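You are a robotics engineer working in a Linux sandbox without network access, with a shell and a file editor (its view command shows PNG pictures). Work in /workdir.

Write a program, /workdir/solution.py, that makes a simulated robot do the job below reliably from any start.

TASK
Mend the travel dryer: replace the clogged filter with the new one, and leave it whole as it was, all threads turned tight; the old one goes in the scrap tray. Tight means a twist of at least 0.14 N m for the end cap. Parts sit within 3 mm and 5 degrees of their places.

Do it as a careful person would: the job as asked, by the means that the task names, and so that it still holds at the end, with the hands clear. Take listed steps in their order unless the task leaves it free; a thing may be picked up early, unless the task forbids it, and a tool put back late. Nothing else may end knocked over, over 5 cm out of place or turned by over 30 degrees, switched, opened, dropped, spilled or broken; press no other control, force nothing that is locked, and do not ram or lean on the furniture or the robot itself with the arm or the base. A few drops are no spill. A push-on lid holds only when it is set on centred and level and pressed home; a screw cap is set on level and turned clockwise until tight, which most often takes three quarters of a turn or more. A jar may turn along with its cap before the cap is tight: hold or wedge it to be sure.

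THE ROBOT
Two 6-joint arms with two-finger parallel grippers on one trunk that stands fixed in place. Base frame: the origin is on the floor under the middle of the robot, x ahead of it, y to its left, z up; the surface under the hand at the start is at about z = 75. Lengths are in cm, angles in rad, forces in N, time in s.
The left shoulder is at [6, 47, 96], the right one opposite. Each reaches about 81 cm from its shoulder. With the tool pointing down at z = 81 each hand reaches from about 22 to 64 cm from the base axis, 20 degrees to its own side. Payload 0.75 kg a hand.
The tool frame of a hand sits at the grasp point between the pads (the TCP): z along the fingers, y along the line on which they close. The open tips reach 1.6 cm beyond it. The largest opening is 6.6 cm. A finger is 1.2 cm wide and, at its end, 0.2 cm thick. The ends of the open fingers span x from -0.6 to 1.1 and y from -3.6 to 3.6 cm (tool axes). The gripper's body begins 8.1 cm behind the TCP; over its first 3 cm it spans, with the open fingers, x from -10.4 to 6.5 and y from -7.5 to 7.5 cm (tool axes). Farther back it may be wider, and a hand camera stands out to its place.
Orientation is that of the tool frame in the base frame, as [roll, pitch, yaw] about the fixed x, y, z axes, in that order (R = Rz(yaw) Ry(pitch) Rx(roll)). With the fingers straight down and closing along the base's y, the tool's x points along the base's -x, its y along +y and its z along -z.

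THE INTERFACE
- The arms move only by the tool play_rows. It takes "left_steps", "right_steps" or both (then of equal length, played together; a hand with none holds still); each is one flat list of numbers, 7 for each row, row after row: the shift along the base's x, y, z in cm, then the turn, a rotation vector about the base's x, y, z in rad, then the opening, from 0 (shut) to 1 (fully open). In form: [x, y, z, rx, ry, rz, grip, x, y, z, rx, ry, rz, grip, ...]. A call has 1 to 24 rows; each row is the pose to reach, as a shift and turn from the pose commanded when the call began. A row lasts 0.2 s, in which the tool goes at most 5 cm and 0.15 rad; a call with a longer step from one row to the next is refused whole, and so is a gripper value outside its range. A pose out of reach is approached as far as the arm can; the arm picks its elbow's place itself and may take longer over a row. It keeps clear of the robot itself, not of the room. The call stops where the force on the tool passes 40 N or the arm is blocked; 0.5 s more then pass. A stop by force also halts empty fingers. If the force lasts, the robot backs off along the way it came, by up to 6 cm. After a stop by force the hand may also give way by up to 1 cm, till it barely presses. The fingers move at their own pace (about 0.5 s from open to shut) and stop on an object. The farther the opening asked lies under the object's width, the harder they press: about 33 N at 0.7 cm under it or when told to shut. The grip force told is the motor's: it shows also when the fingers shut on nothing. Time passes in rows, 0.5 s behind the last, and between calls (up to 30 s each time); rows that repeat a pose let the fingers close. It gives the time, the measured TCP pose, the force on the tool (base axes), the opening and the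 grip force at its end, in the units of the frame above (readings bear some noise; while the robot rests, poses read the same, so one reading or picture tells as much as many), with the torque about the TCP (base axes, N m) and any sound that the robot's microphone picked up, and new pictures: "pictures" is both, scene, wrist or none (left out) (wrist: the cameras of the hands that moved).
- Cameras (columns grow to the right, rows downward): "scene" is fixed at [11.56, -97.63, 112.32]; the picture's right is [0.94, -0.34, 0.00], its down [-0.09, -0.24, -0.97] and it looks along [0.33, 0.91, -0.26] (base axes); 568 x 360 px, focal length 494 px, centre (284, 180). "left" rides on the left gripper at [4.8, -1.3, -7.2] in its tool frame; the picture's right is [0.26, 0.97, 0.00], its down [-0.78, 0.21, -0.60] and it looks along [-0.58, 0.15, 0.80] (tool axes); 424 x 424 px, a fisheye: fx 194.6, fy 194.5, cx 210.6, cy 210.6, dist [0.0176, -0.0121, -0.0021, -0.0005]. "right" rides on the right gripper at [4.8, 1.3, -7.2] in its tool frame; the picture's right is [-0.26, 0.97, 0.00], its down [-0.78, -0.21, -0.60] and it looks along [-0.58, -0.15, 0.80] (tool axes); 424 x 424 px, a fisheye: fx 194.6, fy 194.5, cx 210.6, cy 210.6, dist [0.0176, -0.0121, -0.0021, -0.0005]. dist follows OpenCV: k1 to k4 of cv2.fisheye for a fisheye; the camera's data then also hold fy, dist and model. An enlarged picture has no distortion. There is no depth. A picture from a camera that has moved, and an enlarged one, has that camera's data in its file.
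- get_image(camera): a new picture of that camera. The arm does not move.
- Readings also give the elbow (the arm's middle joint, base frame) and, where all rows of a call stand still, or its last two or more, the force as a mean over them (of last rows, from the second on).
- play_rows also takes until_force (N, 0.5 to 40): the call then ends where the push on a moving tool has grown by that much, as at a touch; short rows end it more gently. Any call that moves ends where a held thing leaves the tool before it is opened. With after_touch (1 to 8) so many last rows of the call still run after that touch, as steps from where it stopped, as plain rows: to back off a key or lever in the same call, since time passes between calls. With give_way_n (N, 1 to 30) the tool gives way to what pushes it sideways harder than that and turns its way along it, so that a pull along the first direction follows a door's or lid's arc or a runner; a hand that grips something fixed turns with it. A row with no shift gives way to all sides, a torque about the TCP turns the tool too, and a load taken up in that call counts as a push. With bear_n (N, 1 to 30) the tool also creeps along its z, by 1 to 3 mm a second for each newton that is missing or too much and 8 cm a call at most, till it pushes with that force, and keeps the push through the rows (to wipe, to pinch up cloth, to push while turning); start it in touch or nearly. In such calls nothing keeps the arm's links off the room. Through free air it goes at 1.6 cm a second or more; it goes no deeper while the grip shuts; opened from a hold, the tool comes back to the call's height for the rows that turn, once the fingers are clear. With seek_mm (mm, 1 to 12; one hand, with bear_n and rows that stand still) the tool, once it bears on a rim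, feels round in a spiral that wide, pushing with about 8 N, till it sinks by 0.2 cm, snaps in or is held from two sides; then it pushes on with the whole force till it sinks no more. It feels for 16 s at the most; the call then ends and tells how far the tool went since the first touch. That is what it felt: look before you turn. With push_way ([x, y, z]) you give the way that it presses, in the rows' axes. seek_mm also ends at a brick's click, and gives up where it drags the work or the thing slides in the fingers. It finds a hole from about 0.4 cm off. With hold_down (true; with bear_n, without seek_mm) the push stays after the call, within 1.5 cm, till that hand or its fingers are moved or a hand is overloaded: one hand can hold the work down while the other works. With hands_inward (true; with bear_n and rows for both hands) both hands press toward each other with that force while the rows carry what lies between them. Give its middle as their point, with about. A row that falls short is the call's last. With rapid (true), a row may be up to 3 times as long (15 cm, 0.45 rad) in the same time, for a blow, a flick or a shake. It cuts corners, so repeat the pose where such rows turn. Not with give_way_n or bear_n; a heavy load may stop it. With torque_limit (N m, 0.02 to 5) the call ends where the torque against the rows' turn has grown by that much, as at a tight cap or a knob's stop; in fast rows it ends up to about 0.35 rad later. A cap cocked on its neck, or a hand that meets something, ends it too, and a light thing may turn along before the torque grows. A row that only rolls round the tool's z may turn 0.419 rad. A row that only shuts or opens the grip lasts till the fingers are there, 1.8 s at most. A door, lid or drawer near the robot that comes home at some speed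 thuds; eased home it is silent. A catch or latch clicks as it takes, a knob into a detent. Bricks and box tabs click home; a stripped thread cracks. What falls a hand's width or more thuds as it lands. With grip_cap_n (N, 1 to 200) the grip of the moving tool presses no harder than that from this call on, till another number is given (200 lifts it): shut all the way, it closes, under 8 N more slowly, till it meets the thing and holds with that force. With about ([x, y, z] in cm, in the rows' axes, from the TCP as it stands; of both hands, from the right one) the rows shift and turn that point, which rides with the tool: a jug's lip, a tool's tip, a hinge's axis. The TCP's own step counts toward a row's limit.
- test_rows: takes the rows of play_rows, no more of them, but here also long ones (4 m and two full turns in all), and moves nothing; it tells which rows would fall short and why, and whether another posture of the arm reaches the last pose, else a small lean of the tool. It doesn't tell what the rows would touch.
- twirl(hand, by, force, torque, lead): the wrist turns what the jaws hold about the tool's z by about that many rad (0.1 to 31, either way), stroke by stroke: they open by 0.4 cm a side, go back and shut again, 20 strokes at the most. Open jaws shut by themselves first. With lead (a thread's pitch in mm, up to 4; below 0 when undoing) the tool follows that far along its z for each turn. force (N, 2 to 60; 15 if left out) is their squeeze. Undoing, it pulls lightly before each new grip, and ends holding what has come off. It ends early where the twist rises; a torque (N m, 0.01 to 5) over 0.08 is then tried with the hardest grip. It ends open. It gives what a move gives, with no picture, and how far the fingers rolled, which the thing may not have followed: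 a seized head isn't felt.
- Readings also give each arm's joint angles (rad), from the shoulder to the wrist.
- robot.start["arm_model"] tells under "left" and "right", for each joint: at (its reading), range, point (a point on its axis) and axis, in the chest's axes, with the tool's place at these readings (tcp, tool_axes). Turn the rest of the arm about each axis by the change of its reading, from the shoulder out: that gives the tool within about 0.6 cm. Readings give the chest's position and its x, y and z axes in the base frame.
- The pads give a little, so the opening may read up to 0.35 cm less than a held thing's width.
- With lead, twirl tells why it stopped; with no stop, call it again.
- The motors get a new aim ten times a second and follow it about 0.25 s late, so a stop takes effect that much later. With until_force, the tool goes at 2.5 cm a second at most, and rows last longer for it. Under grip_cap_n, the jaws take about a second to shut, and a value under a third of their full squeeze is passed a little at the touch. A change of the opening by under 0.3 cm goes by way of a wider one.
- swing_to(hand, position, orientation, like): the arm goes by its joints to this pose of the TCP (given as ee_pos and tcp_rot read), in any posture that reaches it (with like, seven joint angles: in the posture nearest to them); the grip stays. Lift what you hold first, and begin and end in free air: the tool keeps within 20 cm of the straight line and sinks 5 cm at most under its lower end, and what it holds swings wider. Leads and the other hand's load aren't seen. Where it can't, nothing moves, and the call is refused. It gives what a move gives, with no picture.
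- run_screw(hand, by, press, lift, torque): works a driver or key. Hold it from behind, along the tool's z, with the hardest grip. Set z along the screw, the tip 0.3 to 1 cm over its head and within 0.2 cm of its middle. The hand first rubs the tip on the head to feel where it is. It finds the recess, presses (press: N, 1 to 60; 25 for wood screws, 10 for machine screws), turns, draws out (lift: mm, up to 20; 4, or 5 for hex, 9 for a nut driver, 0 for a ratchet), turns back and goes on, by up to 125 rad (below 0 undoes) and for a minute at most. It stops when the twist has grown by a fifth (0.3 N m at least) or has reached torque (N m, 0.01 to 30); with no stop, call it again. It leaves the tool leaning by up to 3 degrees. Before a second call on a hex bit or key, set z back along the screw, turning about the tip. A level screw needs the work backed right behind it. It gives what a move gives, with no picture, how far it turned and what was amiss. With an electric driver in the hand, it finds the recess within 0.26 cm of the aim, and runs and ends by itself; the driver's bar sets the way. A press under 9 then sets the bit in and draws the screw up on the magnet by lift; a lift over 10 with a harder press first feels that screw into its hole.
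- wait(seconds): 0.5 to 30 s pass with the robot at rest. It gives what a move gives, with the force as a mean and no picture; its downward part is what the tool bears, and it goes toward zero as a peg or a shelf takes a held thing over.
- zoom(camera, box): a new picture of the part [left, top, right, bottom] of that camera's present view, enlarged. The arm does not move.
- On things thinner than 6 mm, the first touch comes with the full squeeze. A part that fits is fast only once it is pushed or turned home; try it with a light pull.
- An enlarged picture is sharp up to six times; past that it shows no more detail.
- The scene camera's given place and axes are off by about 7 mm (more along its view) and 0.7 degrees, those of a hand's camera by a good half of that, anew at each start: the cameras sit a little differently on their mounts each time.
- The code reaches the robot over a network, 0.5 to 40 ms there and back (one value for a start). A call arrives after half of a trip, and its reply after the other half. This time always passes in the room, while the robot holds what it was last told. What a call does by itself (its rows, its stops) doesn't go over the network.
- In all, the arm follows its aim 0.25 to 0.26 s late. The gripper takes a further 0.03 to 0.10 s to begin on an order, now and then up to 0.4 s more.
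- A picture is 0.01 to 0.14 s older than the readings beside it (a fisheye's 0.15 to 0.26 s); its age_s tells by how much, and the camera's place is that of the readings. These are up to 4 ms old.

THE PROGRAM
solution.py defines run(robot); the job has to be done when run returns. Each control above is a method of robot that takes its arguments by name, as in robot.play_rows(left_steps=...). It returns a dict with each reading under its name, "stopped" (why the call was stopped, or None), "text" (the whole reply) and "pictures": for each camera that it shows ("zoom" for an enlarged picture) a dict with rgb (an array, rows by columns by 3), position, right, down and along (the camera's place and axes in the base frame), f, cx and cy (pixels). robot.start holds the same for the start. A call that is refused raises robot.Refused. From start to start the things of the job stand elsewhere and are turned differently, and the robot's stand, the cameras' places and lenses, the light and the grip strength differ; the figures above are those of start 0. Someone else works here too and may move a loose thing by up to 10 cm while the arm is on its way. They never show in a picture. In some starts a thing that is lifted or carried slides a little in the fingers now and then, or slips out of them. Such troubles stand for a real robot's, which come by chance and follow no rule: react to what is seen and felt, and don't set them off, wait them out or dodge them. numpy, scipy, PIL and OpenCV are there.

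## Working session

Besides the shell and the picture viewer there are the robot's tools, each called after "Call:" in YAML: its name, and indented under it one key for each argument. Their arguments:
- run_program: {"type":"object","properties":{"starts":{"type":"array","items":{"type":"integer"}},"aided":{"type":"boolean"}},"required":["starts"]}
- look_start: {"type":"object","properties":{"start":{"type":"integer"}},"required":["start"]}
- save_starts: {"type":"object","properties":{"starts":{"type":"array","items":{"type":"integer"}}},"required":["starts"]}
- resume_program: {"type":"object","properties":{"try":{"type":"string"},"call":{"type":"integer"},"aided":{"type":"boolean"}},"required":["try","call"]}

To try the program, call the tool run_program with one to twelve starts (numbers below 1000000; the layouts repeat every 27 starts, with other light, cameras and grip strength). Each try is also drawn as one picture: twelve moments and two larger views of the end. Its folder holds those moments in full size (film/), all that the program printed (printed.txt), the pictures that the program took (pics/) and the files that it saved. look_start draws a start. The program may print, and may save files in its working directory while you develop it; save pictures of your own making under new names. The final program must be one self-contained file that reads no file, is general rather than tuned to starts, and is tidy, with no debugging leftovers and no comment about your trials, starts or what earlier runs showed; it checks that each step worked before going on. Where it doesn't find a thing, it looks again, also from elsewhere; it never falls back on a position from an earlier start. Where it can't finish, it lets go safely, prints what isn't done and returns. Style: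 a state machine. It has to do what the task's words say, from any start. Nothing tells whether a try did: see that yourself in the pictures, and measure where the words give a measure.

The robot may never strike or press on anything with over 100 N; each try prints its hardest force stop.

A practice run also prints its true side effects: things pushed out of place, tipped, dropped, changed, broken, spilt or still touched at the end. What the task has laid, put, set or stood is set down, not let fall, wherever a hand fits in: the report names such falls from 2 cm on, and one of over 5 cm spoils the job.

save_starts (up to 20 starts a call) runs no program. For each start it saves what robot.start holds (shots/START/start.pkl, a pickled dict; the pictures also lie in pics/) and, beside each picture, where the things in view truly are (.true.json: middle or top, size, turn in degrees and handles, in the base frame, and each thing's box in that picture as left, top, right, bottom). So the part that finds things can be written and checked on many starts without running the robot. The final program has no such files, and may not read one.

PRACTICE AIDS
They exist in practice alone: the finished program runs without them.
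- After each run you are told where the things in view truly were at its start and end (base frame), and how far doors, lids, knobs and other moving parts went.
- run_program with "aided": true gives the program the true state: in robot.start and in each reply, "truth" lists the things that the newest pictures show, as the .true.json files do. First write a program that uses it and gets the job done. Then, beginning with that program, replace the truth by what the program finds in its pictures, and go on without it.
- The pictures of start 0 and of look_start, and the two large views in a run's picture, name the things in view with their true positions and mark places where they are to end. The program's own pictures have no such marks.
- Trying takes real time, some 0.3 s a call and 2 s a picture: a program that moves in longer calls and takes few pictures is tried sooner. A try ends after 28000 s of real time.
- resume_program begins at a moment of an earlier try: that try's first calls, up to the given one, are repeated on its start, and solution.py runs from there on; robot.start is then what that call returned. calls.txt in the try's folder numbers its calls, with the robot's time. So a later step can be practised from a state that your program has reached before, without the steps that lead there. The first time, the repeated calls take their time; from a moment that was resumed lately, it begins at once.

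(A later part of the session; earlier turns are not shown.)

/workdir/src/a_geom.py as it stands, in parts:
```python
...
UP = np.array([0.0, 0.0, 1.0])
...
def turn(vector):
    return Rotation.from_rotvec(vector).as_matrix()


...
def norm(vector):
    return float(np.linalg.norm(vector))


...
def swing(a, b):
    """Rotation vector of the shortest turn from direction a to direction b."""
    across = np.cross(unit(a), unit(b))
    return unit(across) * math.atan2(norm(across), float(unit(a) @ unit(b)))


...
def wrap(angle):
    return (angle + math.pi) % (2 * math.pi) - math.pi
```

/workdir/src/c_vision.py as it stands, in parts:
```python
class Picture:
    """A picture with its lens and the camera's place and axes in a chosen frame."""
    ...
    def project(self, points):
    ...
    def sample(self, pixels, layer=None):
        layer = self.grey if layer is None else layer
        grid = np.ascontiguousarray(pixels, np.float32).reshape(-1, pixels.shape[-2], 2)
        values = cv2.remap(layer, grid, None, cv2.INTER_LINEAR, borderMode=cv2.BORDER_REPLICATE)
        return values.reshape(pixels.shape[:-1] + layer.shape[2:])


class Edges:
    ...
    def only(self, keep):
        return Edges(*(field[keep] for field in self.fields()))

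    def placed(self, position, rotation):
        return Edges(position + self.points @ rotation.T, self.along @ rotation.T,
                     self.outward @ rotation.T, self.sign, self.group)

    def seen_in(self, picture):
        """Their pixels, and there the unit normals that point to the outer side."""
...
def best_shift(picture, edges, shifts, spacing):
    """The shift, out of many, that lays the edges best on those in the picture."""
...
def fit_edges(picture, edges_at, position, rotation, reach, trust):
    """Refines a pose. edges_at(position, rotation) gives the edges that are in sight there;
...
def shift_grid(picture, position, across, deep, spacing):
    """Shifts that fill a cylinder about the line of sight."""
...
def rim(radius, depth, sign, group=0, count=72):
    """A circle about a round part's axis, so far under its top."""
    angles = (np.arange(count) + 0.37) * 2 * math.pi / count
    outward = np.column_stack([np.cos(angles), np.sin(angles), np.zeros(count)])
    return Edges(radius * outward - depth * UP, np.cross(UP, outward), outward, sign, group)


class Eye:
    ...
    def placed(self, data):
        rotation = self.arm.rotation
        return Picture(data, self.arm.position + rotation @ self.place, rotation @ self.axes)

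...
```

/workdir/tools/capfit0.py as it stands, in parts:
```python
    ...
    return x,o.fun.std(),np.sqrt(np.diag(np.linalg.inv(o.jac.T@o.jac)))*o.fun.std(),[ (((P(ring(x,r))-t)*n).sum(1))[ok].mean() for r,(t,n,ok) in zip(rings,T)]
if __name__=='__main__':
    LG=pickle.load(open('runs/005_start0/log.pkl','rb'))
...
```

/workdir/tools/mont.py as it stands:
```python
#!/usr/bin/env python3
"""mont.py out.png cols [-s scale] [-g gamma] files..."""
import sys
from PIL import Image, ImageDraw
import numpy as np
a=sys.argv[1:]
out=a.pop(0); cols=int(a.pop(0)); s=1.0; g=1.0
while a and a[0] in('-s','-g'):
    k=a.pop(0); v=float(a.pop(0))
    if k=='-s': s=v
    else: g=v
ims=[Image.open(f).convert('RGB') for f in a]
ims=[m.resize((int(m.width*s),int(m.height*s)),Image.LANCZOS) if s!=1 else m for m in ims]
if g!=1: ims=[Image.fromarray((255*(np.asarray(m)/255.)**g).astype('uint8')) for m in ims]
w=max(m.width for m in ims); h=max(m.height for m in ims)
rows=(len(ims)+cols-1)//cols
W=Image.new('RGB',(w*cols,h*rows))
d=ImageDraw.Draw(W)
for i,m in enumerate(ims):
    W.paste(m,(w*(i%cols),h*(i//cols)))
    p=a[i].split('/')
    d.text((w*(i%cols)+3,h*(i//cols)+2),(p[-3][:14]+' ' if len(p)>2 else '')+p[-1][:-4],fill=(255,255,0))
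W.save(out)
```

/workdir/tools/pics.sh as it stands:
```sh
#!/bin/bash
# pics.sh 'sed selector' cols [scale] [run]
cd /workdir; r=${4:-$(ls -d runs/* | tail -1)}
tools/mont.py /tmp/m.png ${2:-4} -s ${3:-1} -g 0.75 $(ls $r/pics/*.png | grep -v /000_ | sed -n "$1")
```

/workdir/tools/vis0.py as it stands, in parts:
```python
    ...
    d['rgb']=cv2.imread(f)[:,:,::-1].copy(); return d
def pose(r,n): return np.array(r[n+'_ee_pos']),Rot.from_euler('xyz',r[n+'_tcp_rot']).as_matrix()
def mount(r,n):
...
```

View /tmp/m.png

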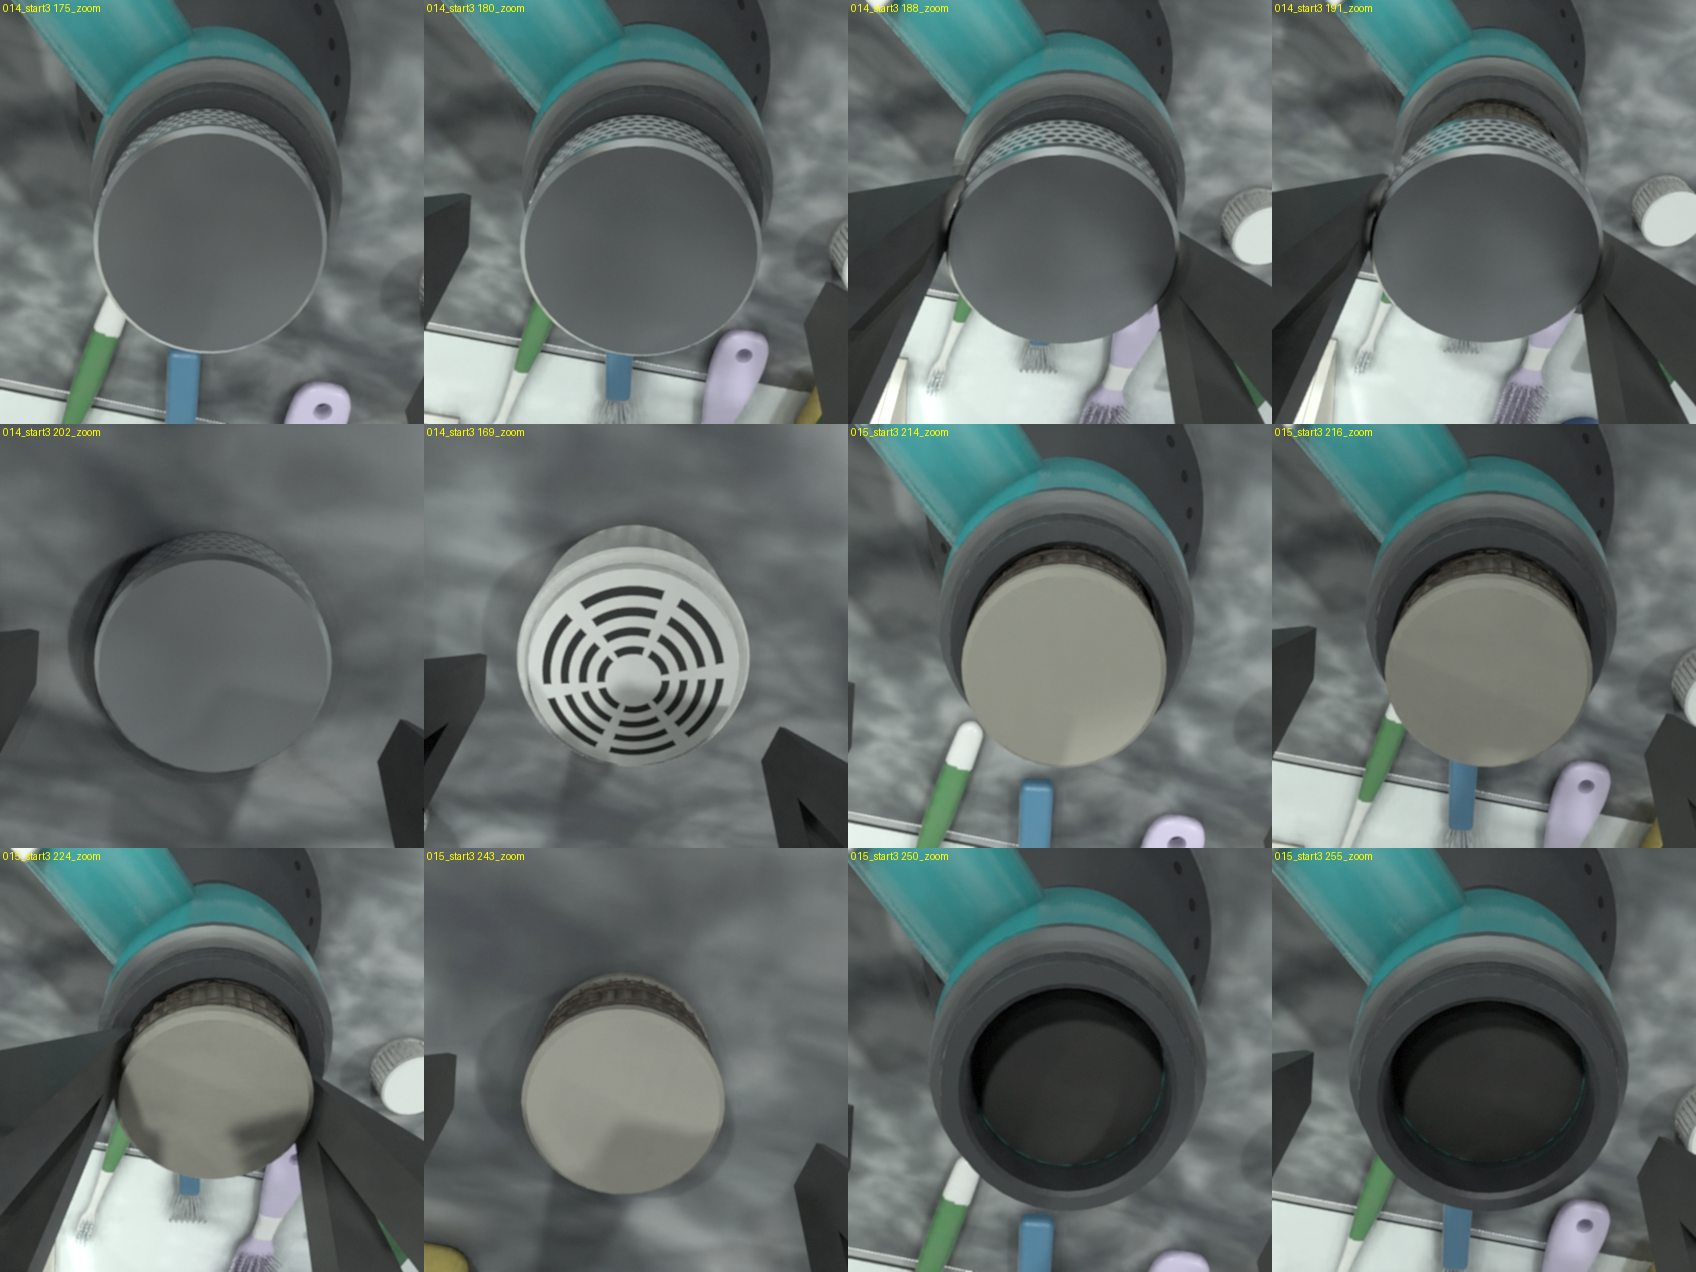

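```bash
cd /workdir; cat > tools/dev.py <<'EOF'
import glob, json, pickle, sys
for _f in sorted(glob.glob('/workdir/src/[a-z]_*.py')): exec(compile(open(_f).read(), _f, 'exec'), globals())
np.set_printoptions(precision=3, suppress=True, linewidth=200)
def loadpic(f):
    d=json.load(open(f[:-4]+'.json')); d={k:(np.array(v) if isinstance(v,list) else v) for k,v in d.items()}
    d['rgb']=cv2.imread(f)[:,:,::-1].copy(); return d
def rpose(r,n): return np.array(r[n+'_ee_pos']),Rotation.from_euler('xyz',r[n+'_tcp_rot']).as_matrix()
def draw(pic, edges_list, scale=1, gamma=0.75):
    im=(255*(pic.rgb/255)**gamma).astype(np.uint8); im=cv2.resize(im,None,fx=scale,fy=scale,interpolation=cv2.INTER_CUBIC)
    for k,e in enumerate(edges_list):
        pts=e.points if hasattr(e,'points') else e
        for u in pic.project(pts):
            if np.abs(u).max()<3000: cv2.circle(im,tuple(int(v) for v in ((u+.5)*scale-.5)*16),14,[(255,0,0),(0,255,0),(255,255,0),(255,0,255)][k%4],-1,cv2.LINE_AA,4)
    return im
def sheet(ims, cols, out='/tmp/m.png', labels=None):
    h=max(i.shape[0] for i in ims); w=max(i.shape[1] for i in ims); rows=-(-len(ims)//cols)
    W=np.zeros((rows*h,cols*w,3),np.uint8)
    for k,i in enumerate(ims):
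        y,x=k//cols*h,k%cols*w; W[y:y+i.shape[0],x:x+i.shape[1]]=i
        if labels: cv2.putText(W,str(labels[k]),(x+3,y+13),0,0.42,(255,255,0),1,cv2.LINE_AA)
    cv2.imwrite(out,W[:,:,::-1])
EOF
python3 - <<'EOF'
exec(open('/workdir/tools/dev.py').read())
log=pickle.load(open('runs/015_start3/log.pkl','rb'))['log']
for n,c,kw,r in log:
    if c in('zoom','get_image'): print(n,c,kw,r['left_ee_pos'],r['left_gripper_width'])
print(open('runs/015_start3/printed.txt').read()[:3000])
EOF
ls runs/014_start3; cat runs/015_start3/pics/214_zoom.json
```

```text
2 get_image {'camera': 'left'} [29.3, 32.79, 94.99] 6.6
9 zoom {'camera': 'left', 'box': [153, 97, 263, 206]} [31.87, 0.65, 99.26] 6.6
11 zoom {'camera': 'left', 'box': [141, 100, 277, 237]} [31.9, 0.62, 95.76] 6.6
12 zoom {'camera': 'scene', 'box': [179, 180, 273, 240]} [31.9, 0.62, 95.76] 6.6
18 zoom {'camera': 'left', 'box': [128, 103, 293, 268]} [31.86, 0.51, 93.69] 4.06
23 zoom {'camera': 'left', 'box': [128, 103, 293, 268]} [31.91, 0.48, 96.64] 4.06
24 zoom {'camera': 'scene', 'box': [179, 174, 273, 234]} [31.91, 0.48, 96.64] 4.06
35 zoom {'camera': 'left', 'box': [145, 101, 277, 233]} [38.01, 26.96, 80.96] 6.56
36 zoom {'camera': 'scene', 'box': [28, 320, 123, 360]} [38.01, 26.96, 80.96] 6.56
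42 zoom {'camera': 'left', 'box': [154, 97, 264, 207]} [31.86, 0.6, 97.65] 6.56
46 zoom {'camera': 'left', 'box': [142, 100, 279, 237]} [31.92, 0.54, 94.12] 6.56
47 zoom {'camera': 'scene', 'box': [179, 188, 274, 248]} [31.92, 0.54, 94.12] 6.56
48 zoom {'camera': 'scene', 'box': [179, 183, 273, 243]} [31.92, 0.54, 94.12] 6.56
50 get_image {'camera': 'left'} [35.34, 17.9, 105.26] 6.56
resume keys ['stopped', 'text', 'time', 'chest position', 'chest axes', '2.75 times; it has an f, cx and cy of its own', 'truth', 'pictures', 'arm_model'] ['zoom']
shut         #17 t=266 l p=[31.86  0.51 93.69] tilt=[-0.2  1.2  0.1] F=[ 1.2 -0.5  2.5] T=[0.23 0.13 0.07] w=4.06 gf=12.9 stop=None
lifted       #22 t=273 l p=[31.91  0.48 96.64] tilt=[-0.2  1.1 -0.1] F=[-4.2  6.7 -3.2] T=[-0.12  0.01 -0.03] w=4.06 gf=12.6 stop=None
[{'name': 'clogged filter', 'centre': [31.7, 0.3, 94.8], 'size': [4.2, 4.2, 3.0], 'yaw': -128.0, 'tilt': 0, 'foot_top_z': [93.3, 96.3]}]
over         #29 t=284 l p=[37.97 27.01 79.49] tilt=[0. 0. 0.] F=[-1.8  3.2 -0.5] T=[-0.07 -0.1  -0.02] w=4.06 gf=12.2 stop=None
touch        #30 t=287 l p=[38.26 26.84 78.33] tilt=[-0.3 -0.7  0.1] F=[ 4.1 -1.6 -0.5] T=[-0.07  0.02 -0.07] w=4.06 gf=13.2 stop=stopped in row 9 (left hand): the force on the tool changed by as much as was asked; the commanded pose now lies on the row's line, as far along as the tool got
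([38.2, 26.7, 76.5], -129.0, 0)

calls.txt
film
film.png
pics
printed.txt
solution.py
{"position": [27.28, -0.46, 106.6], "right": [-0.2581, 0.9661, 0.0067], "down": [0.7902, 0.2071, 0.5768], "along": [0.5558, 0.1541, -0.8169], "f": 645.6, "cx": 222.4, "cy": 439.0, "age_s": 0.234}
```

```bash
cd /workdir; cat > /tmp/neck.py <<'EOF'
exec(open('/workdir/tools/dev.py').read())
log={n:r for n,c,kw,r in pickle.load(open('runs/015_start3/log.pkl','rb'))['log']}
place=np.array([4.72,-1.3,-6.8]); axes=turn(np.array([-546.31,-418.63,1264.23])/1000)
def P(pn,ln):
    p,R=rpose(log[ln],'left'); return Picture(loadpic(f'runs/015_start3/pics/{pn}_zoom.png'),p+R@place,R@axes)
pics={214:P(214,9),216:P(216,11),224:P(224,18),229:P(229,23),243:P(243,35),250:P(250,42),255:P(255,46)}
R0=turn(swing(UP,np.array([.023,.004,1])))
def scan(pic,pos,Rr,rs,ds,arc=(-100,100),layer=None):
    out=np.zeros((len(ds),len(rs)))
    toward=(pic.place-pos)@Rr; a0=math.atan2(toward[1],toward[0])
    for i,d in enumerate(ds):
        for j,r in enumerate(rs):
            e=rim(r,d,0,0,90); ang=np.degrees(wrap(np.arctan2(e.points[:,1],e.points[:,0])-a0))
            e=e.only((ang>=arc[0])&(ang<=arc[1])).placed(pos,Rr)
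            px,n=e.seen_in(pic); out[i,j]=np.mean(np.tanh((pic.sample(px+n,layer)-pic.sample(px-n,layer))/15))
    return out
def peaks(S,rs,ds,n=10):
    from scipy.ndimage import maximum_filter
    A=np.abs(S); m=(A==maximum_filter(A,7)); idx=np.argwhere(m); idx=idx[np.argsort(-A[m])][:n]
    return [(round(rs[j],2),round(ds[i],2),round(S[i,j],2)) for i,j in idx]
if __name__=='__main__':
  ims=[]
  for k in (214,216):
    pic=pics[k]; E=rim(2.1,0.1,-1); pos=np.array([31.85,.55,93.15])
    sh=best_shift(pic,E.placed(pos,R0),shift_grid(pic,pos,.8,.8,.1),.1)
    f=fit_edges(pic,E.placed,pos+sh,R0,.15,[1,1,1,1e-4,1e-4,1e-4]); print(k,f.position,f.share,f.spread[:3])
    rs=np.arange(1.8,3.4,.02); ds=np.arange(-.5,4.5,.04)
    S=scan(pic,f.position,R0,rs,ds,(-85,85)); print(peaks(S,rs,ds,14))
    ims.append(draw(pic,[E.placed(f.position,R0)])); ims.append(cv2.resize(np.clip(128+S[...,None].repeat(3,2)*300,0,255).astype(np.uint8),(424,424),interpolation=0))
  for k in (250,255):
    pic=pics[k]; pos=np.array([31.85,.55,91.55])
    for r in (2.15,2.2,2.25,2.3):
        E=rim(r,0.0,1)
        sh=best_shift(pic,E.placed(pos,R0),shift_grid(pic,pos,.8,.8,.1),.1)
        f=fit_edges(pic,E.placed,pos+sh,R0,.15,[1,1,1,1e-4,1e-4,1e-4]); print(k,r,f.position,f.share,f.spread[:3])
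        if r==2.2: g=f
    f=g
    rs=np.arange(1.8,3.4,.02); ds=np.arange(-2.1,2.9,.04)
    S=scan(pic,f.position,R0,rs,ds,(-95,95)); print(peaks(S,rs,ds,14))
    ims.append(draw(pic,[rim(2.2,0,1).placed(f.position,R0)])); ims.append(cv2.resize(np.clip(128+S[...,None].repeat(3,2)*300,0,255).astype(np.uint8),(424,424),interpolation=0))
  sheet(ims,4)
EOF
python3 /tmp/neck.py
```

```text
214 [31.722  0.496 93.218] 0.6666666666666666 [0.005 0.003 0.013]
[(np.float64(2.1), np.float64(0.18), np.float64(-0.99)), (np.float64(2.06), np.float64(1.74), np.float64(-0.68)), (np.float64(2.1), np.float64(1.14), np.float64(-0.57)), (np.float64(2.28), np.float64(1.38), np.float64(0.51)), (np.float64(2.2), np.float64(1.82), np.float64(0.46)), (np.float64(2.68), np.float64(2.02), np.float64(0.38)), (np.float64(3.2), np.float64(4.34), np.float64(-0.37)), (np.float64(2.6), np.float64(2.62), np.float64(0.36)), (np.float64(2.74), np.float64(1.54), np.float64(0.35)), (np.float64(2.48), np.float64(0.18), np.float64(0.32)), (np.float64(2.8), np.float64(1.14), np.float64(0.32)), (np.float64(3.06), np.float64(2.86), np.float64(0.32)), (np.float64(3.08), np.float64(2.66), np.float64(0.31)), (np.float64(3.0), np.float64(3.46), np.float64(0.29))]
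216 [31.755  0.496 93.221] 0.5555555555555556 [0.006 0.005 0.015]
[(np.float64(2.06), np.float64(0.26), np.float64(-0.87)), (np.float64(2.06), np.float64(1.18), np.float64(-0.49)), (np.float64(2.02), np.float64(1.74), np.float64(-0.48)), (np.float64(1.94), np.float64(2.14), np.float64(-0.47)), (np.float64(2.28), np.float64(1.3), np.float64(0.37)), (np.float64(3.06), np.float64(2.58), np.float64(0.36)), (np.float64(2.14), np.float64(1.82), np.float64(0.34)), (np.float64(2.34), np.float64(0.98), np.float64(0.33)), (np.float64(2.42), np.float64(0.62), np.float64(0.31)), (np.float64(2.7), np.float64(1.82), np.float64(0.29)), (np.float64(2.8), np.float64(1.26), np.float64(0.28)), (np.float64(2.46), np.float64(3.14), np.float64(0.26)), (np.float64(2.82), np.float64(2.42), np.float64(0.25)), (np.float64(1.8), np.float64(1.74), np.float64(-0.25))]
250 2.15 [31.742  0.592 91.475] 0.9166666666666666 [0.003 0.002 0.009]
250 2.2 [31.845  0.622 91.172] 0.9166666666666666 [0.003 0.002 0.009]
250 2.25 [31.949  0.652 90.868] 0.9166666666666666 [0.004 0.002 0.009]
250 2.3 [32.053  0.682 90.563] 0.9166666666666666 [0.004 0.003 0.009]
[(np.float64(2.18), np.float64(0.14), np.float64(0.63)), (np.float64(2.3), np.float64(-0.1), np.float64(0.51)), (np.float64(2.26), np.float64(-0.34), np.float64(0.5)), (np.float64(3.14), np.float64(1.26), np.float64(0.47)), (np.float64(2.84), np.float64(-0.14), np.float64(0.37)), (np.float64(2.98), np.float64(0.38), np.float64(0.36)), (np.float64(3.3), np.float64(2.78), np.float64(-0.35)), (np.float64(2.48), np.float64(-1.38), np.float64(0.33)), (np.float64(2.72), np.float64(0.62), np.float64(0.33)), (np.float64(2.78), np.float64(0.22), np.float64(0.31)), (np.float64(2.88), np.float64(1.3), np.float64(0.27)), (np.float64(2.38), np.float64(2.78), np.float64(0.23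)), (np.float64(2.96), np.float64(-0.82), np.float64(0.22)), (np.float64(2.98), np.float64(2.66), np.float64(0.22))]
255 2.15 [31.833  0.573 91.449] 0.9166666666666666 [0.003 0.002 0.007]
255 2.2 [31.937  0.604 91.227] 0.9166666666666666 [0.003 0.002 0.007]
255 2.25 [32.041  0.635 91.003] 0.9166666666666666 [0.004 0.002 0.007]
255 2.3 [32.145  0.666 90.781] 0.9166666666666666 [0.004 0.003 0.007]
[(np.float64(2.2), np.float64(0.02), np.float64(0.63)), (np.float64(3.14), np.float64(1.22), np.float64(0.52)), (np.float64(2.3), np.float64(-0.1), np.float64(0.47)), (np.float64(3.0), np.float64(0.54), np.float64(0.44)), (np.float64(2.84), np.float64(0.1), np.float64(0.36)), (np.float64(2.42), np.float64(-0.82), np.float64(0.34)), (np.float64(2.88), np.float64(1.14), np.float64(0.33)), (np.float64(2.44), np.float64(2.86), np.float64(0.29)), (np.float64(2.66), np.float64(1.02), np.float64(0.29)), (np.float64(2.94), np.float64(-0.3), np.float64(0.27)), (np.float64(2.44), np.float64(2.1), np.float64(0.22)), (np.float64(2.4), np.float64(2.26), np.float64(0.22)), (np.float64(3.3), np.float64(2.82), np.float64(-0.21)), (np.float64(2.9), np.float64(2.3), np.float64(-0.21))]
```

View /tmp/m.png

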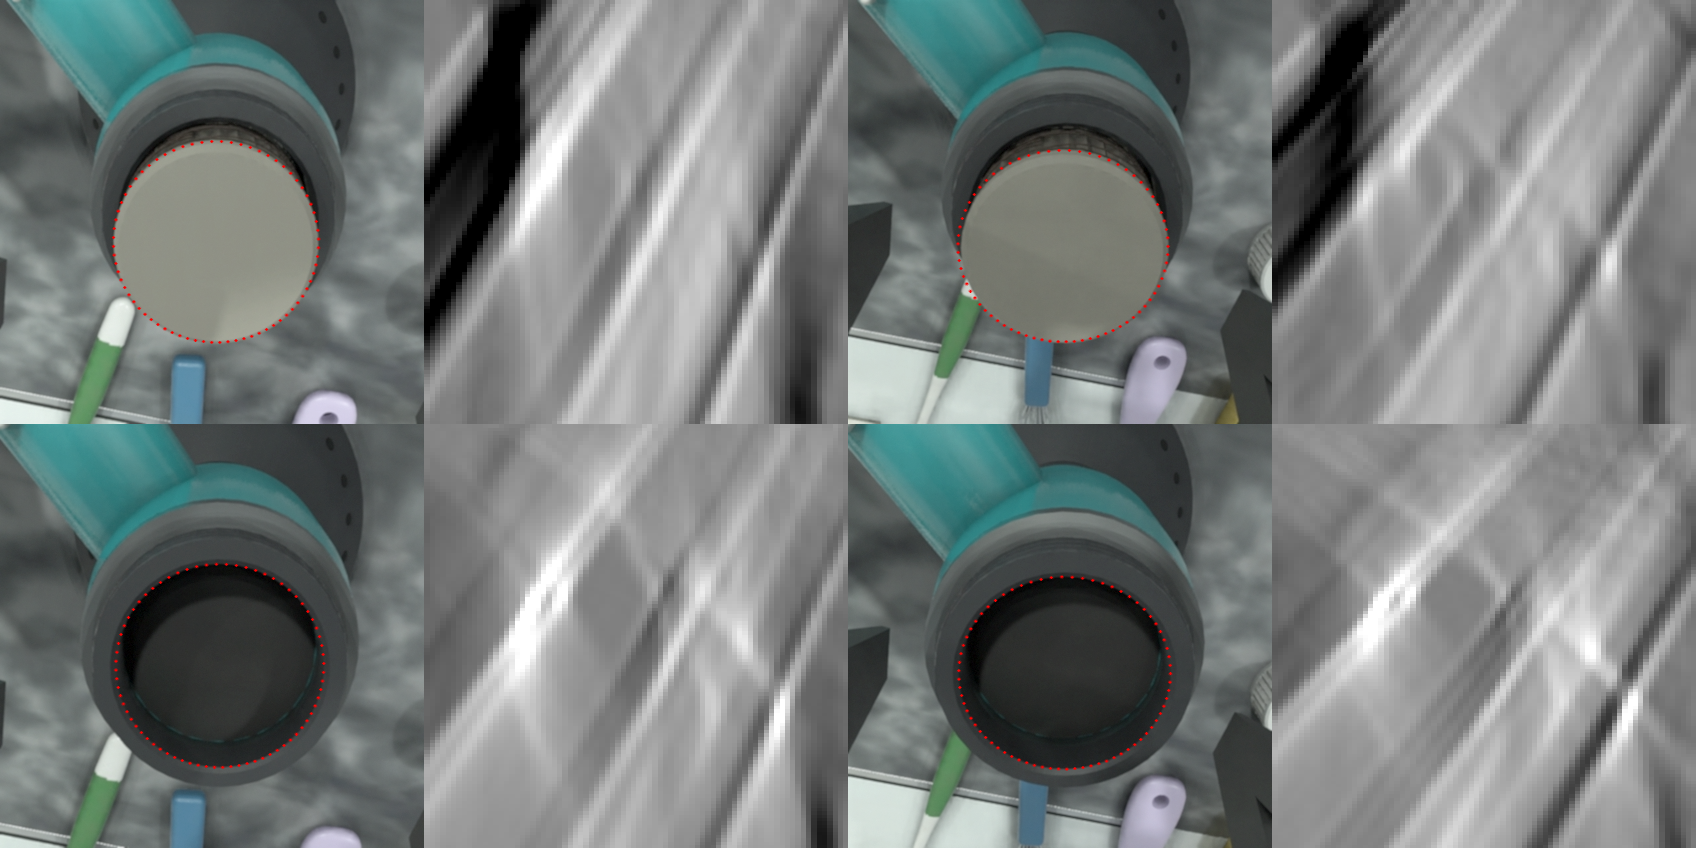

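```bash
cd /workdir; cat > tools/layouts.py <<'EOF'
import json,glob,numpy as np,pickle
def layout(s):
    T={}
    for f in glob.glob(f'/workdir/shots/{s}/pics/*.true.json'):
        for t in json.load(open(f))['things']:
            if 'centre' in t: T[t['name']]=t
    return T
if __name__=='__main__':
  for s in range(27):
    T=layout(s); g=lambda n:np.array(T[n]['centre'][:2]) if n in T else np.array([np.nan]*2)
    c,f,t=g('end cap'),g('new filter'),g('scrap tray'); y=T['cordless travel dryer']['yaw']
    u=np.array([np.cos(np.radians(y)),np.sin(np.radians(y))]); v=np.array([-u[1],u[0]])
    print(s,'cap',c,'yaw',y,'filt',f,'d %.1f'%np.linalg.norm(f-c),'(u,v) %.0f %.0f'%((f-c)@u,(f-c)@v),'tray',t,T['scrap tray']['yaw'],'d %.1f'%np.linalg.norm(t-c),'(u,v) %.0f %.0f'%((t-c)@u,(t-c)@v), 'brush',g('old toothbrush'),'sponge',g('sponge'))
EOF
python3 tools/layouts.py; python3 -c "
import pickle,numpy as np
s=pickle.load(open('/workdir/shots/3/start.pkl','rb'))
print(s['arm_model']['left']); print(s['arm_model']['right']['range'])"
```

```text
0 cap [27.7  5.2] yaw -80.0 filt [37.6 24.1] d 21.3 (u,v) -17 13 tray [ 39.  -20.8] -61.0 d 28.3 (u,v) 28 7 brush [51.  -3.5] sponge [50. 20.]
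1 cap [31.5  2.5] yaw -128.0 filt [26.1 15.6] d 14.2 (u,v) -7 -12 tray [ 31.1 -22.4] -68.0 d 24.9 (u,v) 20 15 brush [51.  -3.5] sponge [50. 20.]
2 cap [32.5  6.5] yaw -101.0 filt [40.5 24.9] d 20.1 (u,v) -20 4 tray [ 35.5 -21.3] -122.0 d 28.0 (u,v) 27 8 brush [51.  -3.5] sponge [50. 20.]
3 cap [31.3  0.4] yaw -131.0 filt [37.1 15. ] d 15.7 (u,v) -15 -5 tray [ 31.5 -26.4] -114.0 d 26.8 (u,v) 20 18 brush [51.  -3.5] sponge [50. 20.]
4 cap [31.6  8.1] yaw -66.0 filt [37.3 31.8] d 24.4 (u,v) -19 15 tray [ 47.2 -17. ] -77.0 d 29.6 (u,v) 29 4 brush [56.   1.5] sponge [55. 25.]
5 cap [29.9  9.5] yaw -39.0 filt [30.6 21.7] d 12.2 (u,v) -7 10 tray [ 30.5 -14.8] -75.0 d 24.3 (u,v) 16 -19 brush [56.   6.5] sponge [nan nan]
6 cap [33.4 13.3] yaw -96.0 filt [38.8 30.1] d 17.6 (u,v) -17 4 tray [ 31.2 -14.6] -80.0 d 28.0 (u,v) 28 1 brush [51.   1.5] sponge [50. 25.]
7 cap [26.1 -1.7] yaw -74.0 filt [29.4  9.8] d 12.0 (u,v) -10 6 tray [ 31.3 -28.3] -118.0 d 27.1 (u,v) 27 -2 brush [51.  -8.5] sponge [50. 15.]
8 cap [35.7  9. ] yaw -96.0 filt [31.2 22.5] d 14.2 (u,v) -13 -6 tray [ 43.1 -17.6] -104.0 d 27.6 (u,v) 26 10 brush [56.   1.5] sponge [55. 25.]
{'at': [1.04406, 0.21188, 0.0, 1.15087, 0.00087, 1.79909, 1.03917], 'range': [[-3.05433, 3.05433], [-1.81514, 1.22173], [0.0, 0.0], [0.03491, 3.10669], [-3.05433, 3.05433], [-1.8326, 2.19911], [-3.05433, 3.05433]], 'point': [[6.0, 47.0, -4.8], [6.0, 47.0, 0.0], [6.0, 47.0, 0.0], [12.1, 36.51, 28.08], [21.93, 19.6, 32.21], [26.85, 11.14, 34.27], [26.74, 11.32, 23.8]], 'axis': [[0.0, 0.0, -1.0], [0.8645, 0.5027, 0.0], [0.0, 0.0, 0.0], [0.8645, 0.5027, 0.0], [-0.4919, 0.8458, -0.2065], [0.8646, 0.5025, -0.0009], [0.011, -0.017, 0.9998]], 'slides': [False, False, False, False, False, False, False], 'tcp': [26.64, 11.48, 14.3], 'tool_axes': [[-0.9999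, 0.0042, 0.0102], [0.0044, 0.9998, 0.017], [-0.0102, 0.017, -0.9998]]}
[[-3.05433, 3.05433], [-1.81514, 1.22173], [0.0, 0.0], [0.03491, 3.10669], [-3.05433, 3.05433], [-1.8326, 2.19911], [-3.05433, 3.05433]]Traceback (most recent call last):
  File "/workdir/tools/layouts.py", line 13, in <module>
    print(s,'cap',c,'yaw',y,'filt',f,'d %.1f'%np.linalg.norm(f-c),'(u,v) %.0f %.0f'%((f-c)@u,(f-c)@v),'tray',t,T['scrap tray']['yaw'],'d %.1f'%np.linalg.norm(t-c),'(u,v) %.0f %.0f'%((t-c)@u,(t-c)@v), 'brush',g('old toothbrush'),'sponge',g('sponge'))
                                                                                                               ~^^^^^^^^^^^^^^
KeyError: 'scrap tray'
```

```bash
cd /workdir; ls runs/011_start3/pics | grep png | tr '\n' ' '; tools/pics.sh '1,12p' 4 1 runs/011_start3
```

```text
000_left.png 000_right.png 000_scene.png 004_zoom.png 005_zoom.png 008_zoom.png 013_zoom.png 017_zoom.png 020_zoom.png 023_right.png 024_zoom.png 031_zoom.png 035_zoom.png 041_zoom.png 042_zoom.png 044_zoom.png 047_zoom.png 048_left.png 
```

View /tmp/m.png

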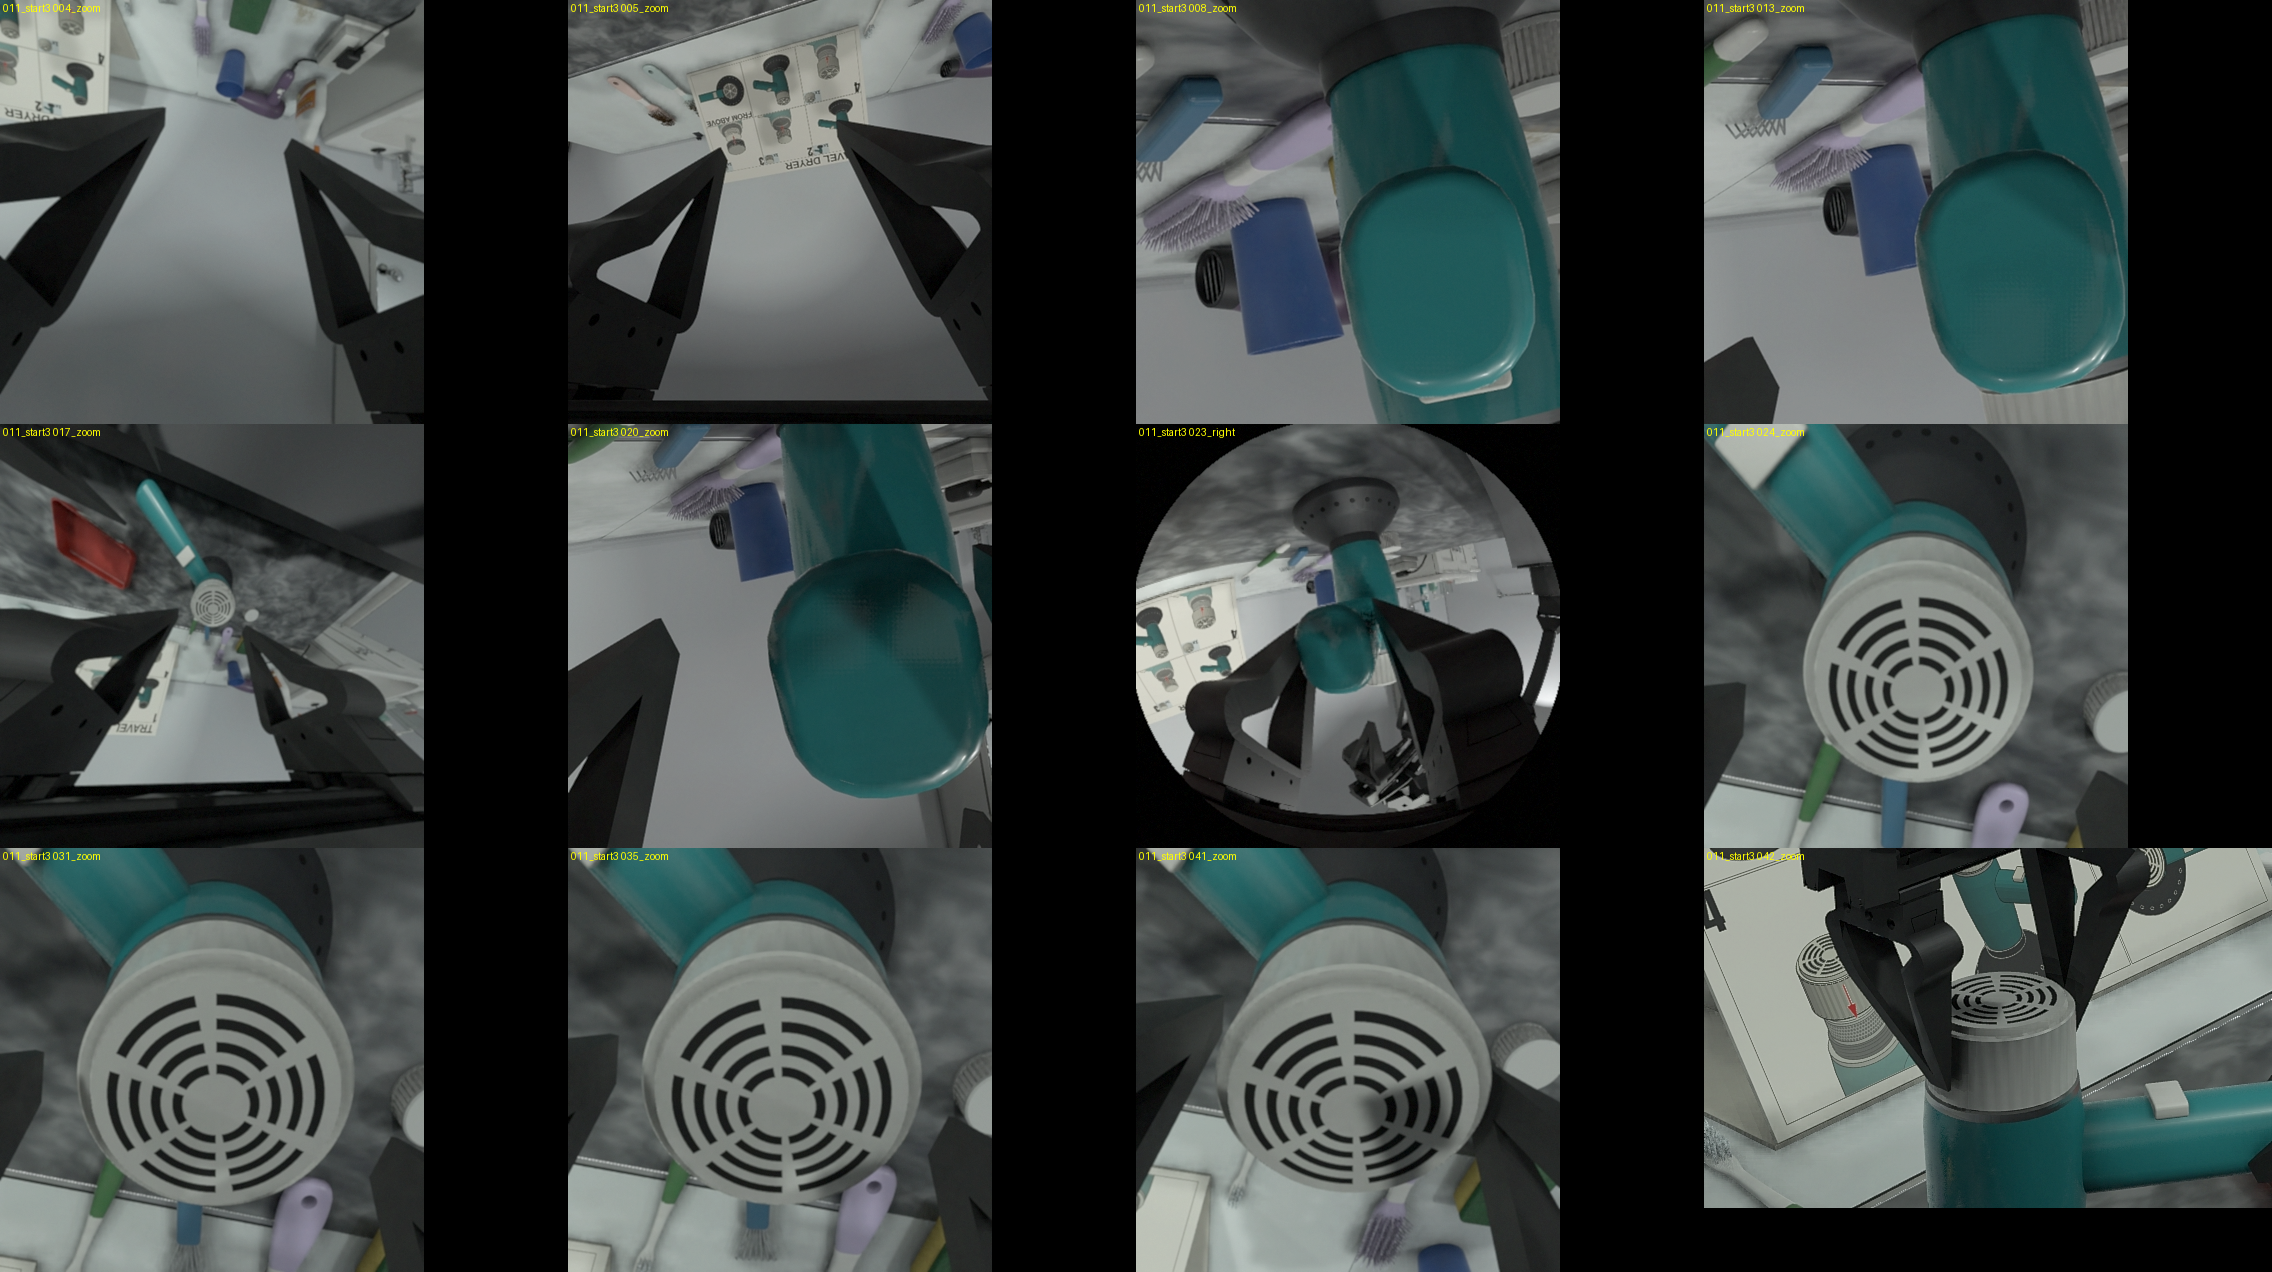

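```bash
cd /workdir; sed -i "s/T\['scrap tray'\]\['yaw'\]/T.get('scrap tray',{}).get('yaw')/" tools/layouts.py; python3 tools/layouts.py | cut -c1-175
```

```text
0 cap [27.7  5.2] yaw -80.0 filt [37.6 24.1] d 21.3 (u,v) -17 13 tray [ 39.  -20.8] -61.0 d 28.3 (u,v) 28 7 brush [51.  -3.5] sponge [50. 20.]
1 cap [31.5  2.5] yaw -128.0 filt [26.1 15.6] d 14.2 (u,v) -7 -12 tray [ 31.1 -22.4] -68.0 d 24.9 (u,v) 20 15 brush [51.  -3.5] sponge [50. 20.]
2 cap [32.5  6.5] yaw -101.0 filt [40.5 24.9] d 20.1 (u,v) -20 4 tray [ 35.5 -21.3] -122.0 d 28.0 (u,v) 27 8 brush [51.  -3.5] sponge [50. 20.]
3 cap [31.3  0.4] yaw -131.0 filt [37.1 15. ] d 15.7 (u,v) -15 -5 tray [ 31.5 -26.4] -114.0 d 26.8 (u,v) 20 18 brush [51.  -3.5] sponge [50. 20.]
4 cap [31.6  8.1] yaw -66.0 filt [37.3 31.8] d 24.4 (u,v) -19 15 tray [ 47.2 -17. ] -77.0 d 29.6 (u,v) 29 4 brush [56.   1.5] sponge [55. 25.]
5 cap [29.9  9.5] yaw -39.0 filt [30.6 21.7] d 12.2 (u,v) -7 10 tray [ 30.5 -14.8] -75.0 d 24.3 (u,v) 16 -19 brush [56.   6.5] sponge [nan nan]
6 cap [33.4 13.3] yaw -96.0 filt [38.8 30.1] d 17.6 (u,v) -17 4 tray [ 31.2 -14.6] -80.0 d 28.0 (u,v) 28 1 brush [51.   1.5] sponge [50. 25.]
7 cap [26.1 -1.7] yaw -74.0 filt [29.4  9.8] d 12.0 (u,v) -10 6 tray [ 31.3 -28.3] -118.0 d 27.1 (u,v) 27 -2 brush [51.  -8.5] sponge [50. 15.]
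8 cap [35.7  9. ] yaw -96.0 filt [31.2 22.5] d 14.2 (u,v) -13 -6 tray [ 43.1 -17.6] -104.0 d 27.6 (u,v) 26 10 brush [56.   1.5] sponge [55. 25.]
9 cap [36.5 13.1] yaw -145.0 filt [36.3 34.1] d 21.0 (u,v) -12 -17 tray [nan nan] None d nan (u,v) nan nan brush [nan nan] sponge [55. 30.]
10 cap [29.  11.9] yaw -107.0 filt [32.3 32.4] d 20.8 (u,v) -21 -3 tray [ 30.5 -16. ] -85.0 d 27.9 (u,v) 26 10 brush [nan nan] sponge [50. 30.]
11 cap [24.9  5.4] yaw -84.0 filt [38.4  3.2] d 13.7 (u,v) 4 13 tray [ 27.  -20.1] -108.0 d 25.6 (u,v) 26 -1 brush [51.  -3.5] sponge [50. 20.]
12 cap [27.   9.6] yaw -90.0 filt [30.2 23.1] d 13.9 (u,v) -14 3 tray [ 31.  -22.8] -127.0 d 32.6 (u,v) 32 4 brush [51.  -3.5] sponge [50. 20.]
13 cap [30.  15.3] yaw -123.0 filt [28.5 37. ] d 21.8 (u,v) -17 -13 tray [nan nan] None d nan (u,v) nan nan brush [nan nan] sponge [nan nan]
14 cap [25.  10.4] yaw -85.0 filt [36.7 -1.4] d 16.6 (u,v) 13 11 tray [ 38.2 -15.4] -86.0 d 29.0 (u,v) 27 11 brush [51.   1.5] sponge [50. 25.]
15 cap [26.  3.] yaw -60.0 filt [26.9 21. ] d 18.0 (u,v) -15 10 tray [ 29.3 -26.8] -64.0 d 30.0 (u,v) 27 -12 brush [51.  -3.5] sponge [50. 20.]
16 cap [36.1 12.8] yaw -80.0 filt [41.3 30.9] d 18.8 (u,v) -17 8 tray [ 37.2 -11.5] -103.0 d 24.3 (u,v) 24 -3 brush [56.   6.5] sponge [55. 30.]
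17 cap [28.3 18.2] yaw -70.0 filt [27.  35.1] d 16.9 (u,v) -16 5 tray [nan nan] None d nan (u,v) nan nan brush [nan nan] sponge [50. 35.]
18 cap [31.1  7.6] yaw -88.0 filt [28.1 21. ] d 13.7 (u,v) -13 -3 tray [ 31.6 -19.6] -112.0 d 27.2 (u,v) 27 -0 brush [51.   1.5] sponge [50. 25.]
19 cap [36.6 11.7] yaw -93.0 filt [41.4 24.6] d 13.8 (u,v) -13 4 tray [ 41.1 -17.7] -61.0 d 29.7 (u,v) 29 6 brush [56.   6.5] sponge [55. 30.]
20 cap [30.9 15.6] yaw -77.0 filt [30.1 30.8] d 15.2 (u,v) -15 3 tray [ 34.5 -12.1] -109.0 d 27.9 (u,v) 28 -3 brush [51.  11.5] sponge [50. 35.]
21 cap [31.8  7.6] yaw -116.0 filt [27.1 21.3] d 14.5 (u,v) -10 -10 tray [ 27.2 -17.5] -57.0 d 25.5 (u,v) 25 7 brush [51.   1.5] sponge [50. 25.]
22 cap [36.2 10.3] yaw -104.0 filt [40.2 25.7] d 15.9 (u,v) -16 0 tray [ 35.9 -14. ] -66.0 d 24.3 (u,v) 24 6 brush [56.   6.5] sponge [55. 30.]
23 cap [32.8 12.1] yaw -79.0 filt [36.6 29.1] d 17.4 (u,v) -16 7 tray [ 40.3 -22.3] -103.0 d 35.2 (u,v) 35 1 brush [56.   1.5] sponge [55. 25.]
24 cap [25.8 13.4] yaw -104.0 filt [31.1 28.7] d 16.2 (u,v) -16 1 tray [ 34.7 -16.1] -79.0 d 30.8 (u,v) 26 16 brush [51.   6.5] sponge [50. 30.]
25 cap [32.3 13.3] yaw -86.0 filt [31.  28.5] d 15.3 (u,v) -15 -0 tray [ 35.3 -14. ] -65.0 d 27.5 (u,v) 27 1 brush [51.   6.5] sponge [50. 30.]
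26 cap [30.  16.1] yaw -55.0 filt [41.6 40. ] d 26.6 (u,v) -13 23 tray [ 33.9 -10.6] -110.0 d 27.0 (u,v) 24 -12 brush [56.  11.5] sponge [nan nan]
```

```bash
cd /workdir; p=runs/014_start3/pics; q=runs/015_start3/pics; tools/mont.py /tmp/m.png 3 -s 1 -g 0.7 $p/181*png $p/192*png $p/204*png $q/217*png $q/230*png $q/257*png runs/005_start0/pics/081*png $q/259*png $q/206*png
```

```text
Traceback (most recent call last):
  File "/workdir/tools/mont.py", line 12, in <module>
    ims=[Image.open(f).convert('RGB') for f in a]
         ~~~~~~~~~~^^^
FileNotFoundError: [Errno 2] No such file or directory: 'runs/014_start3/pics/204*png'
```

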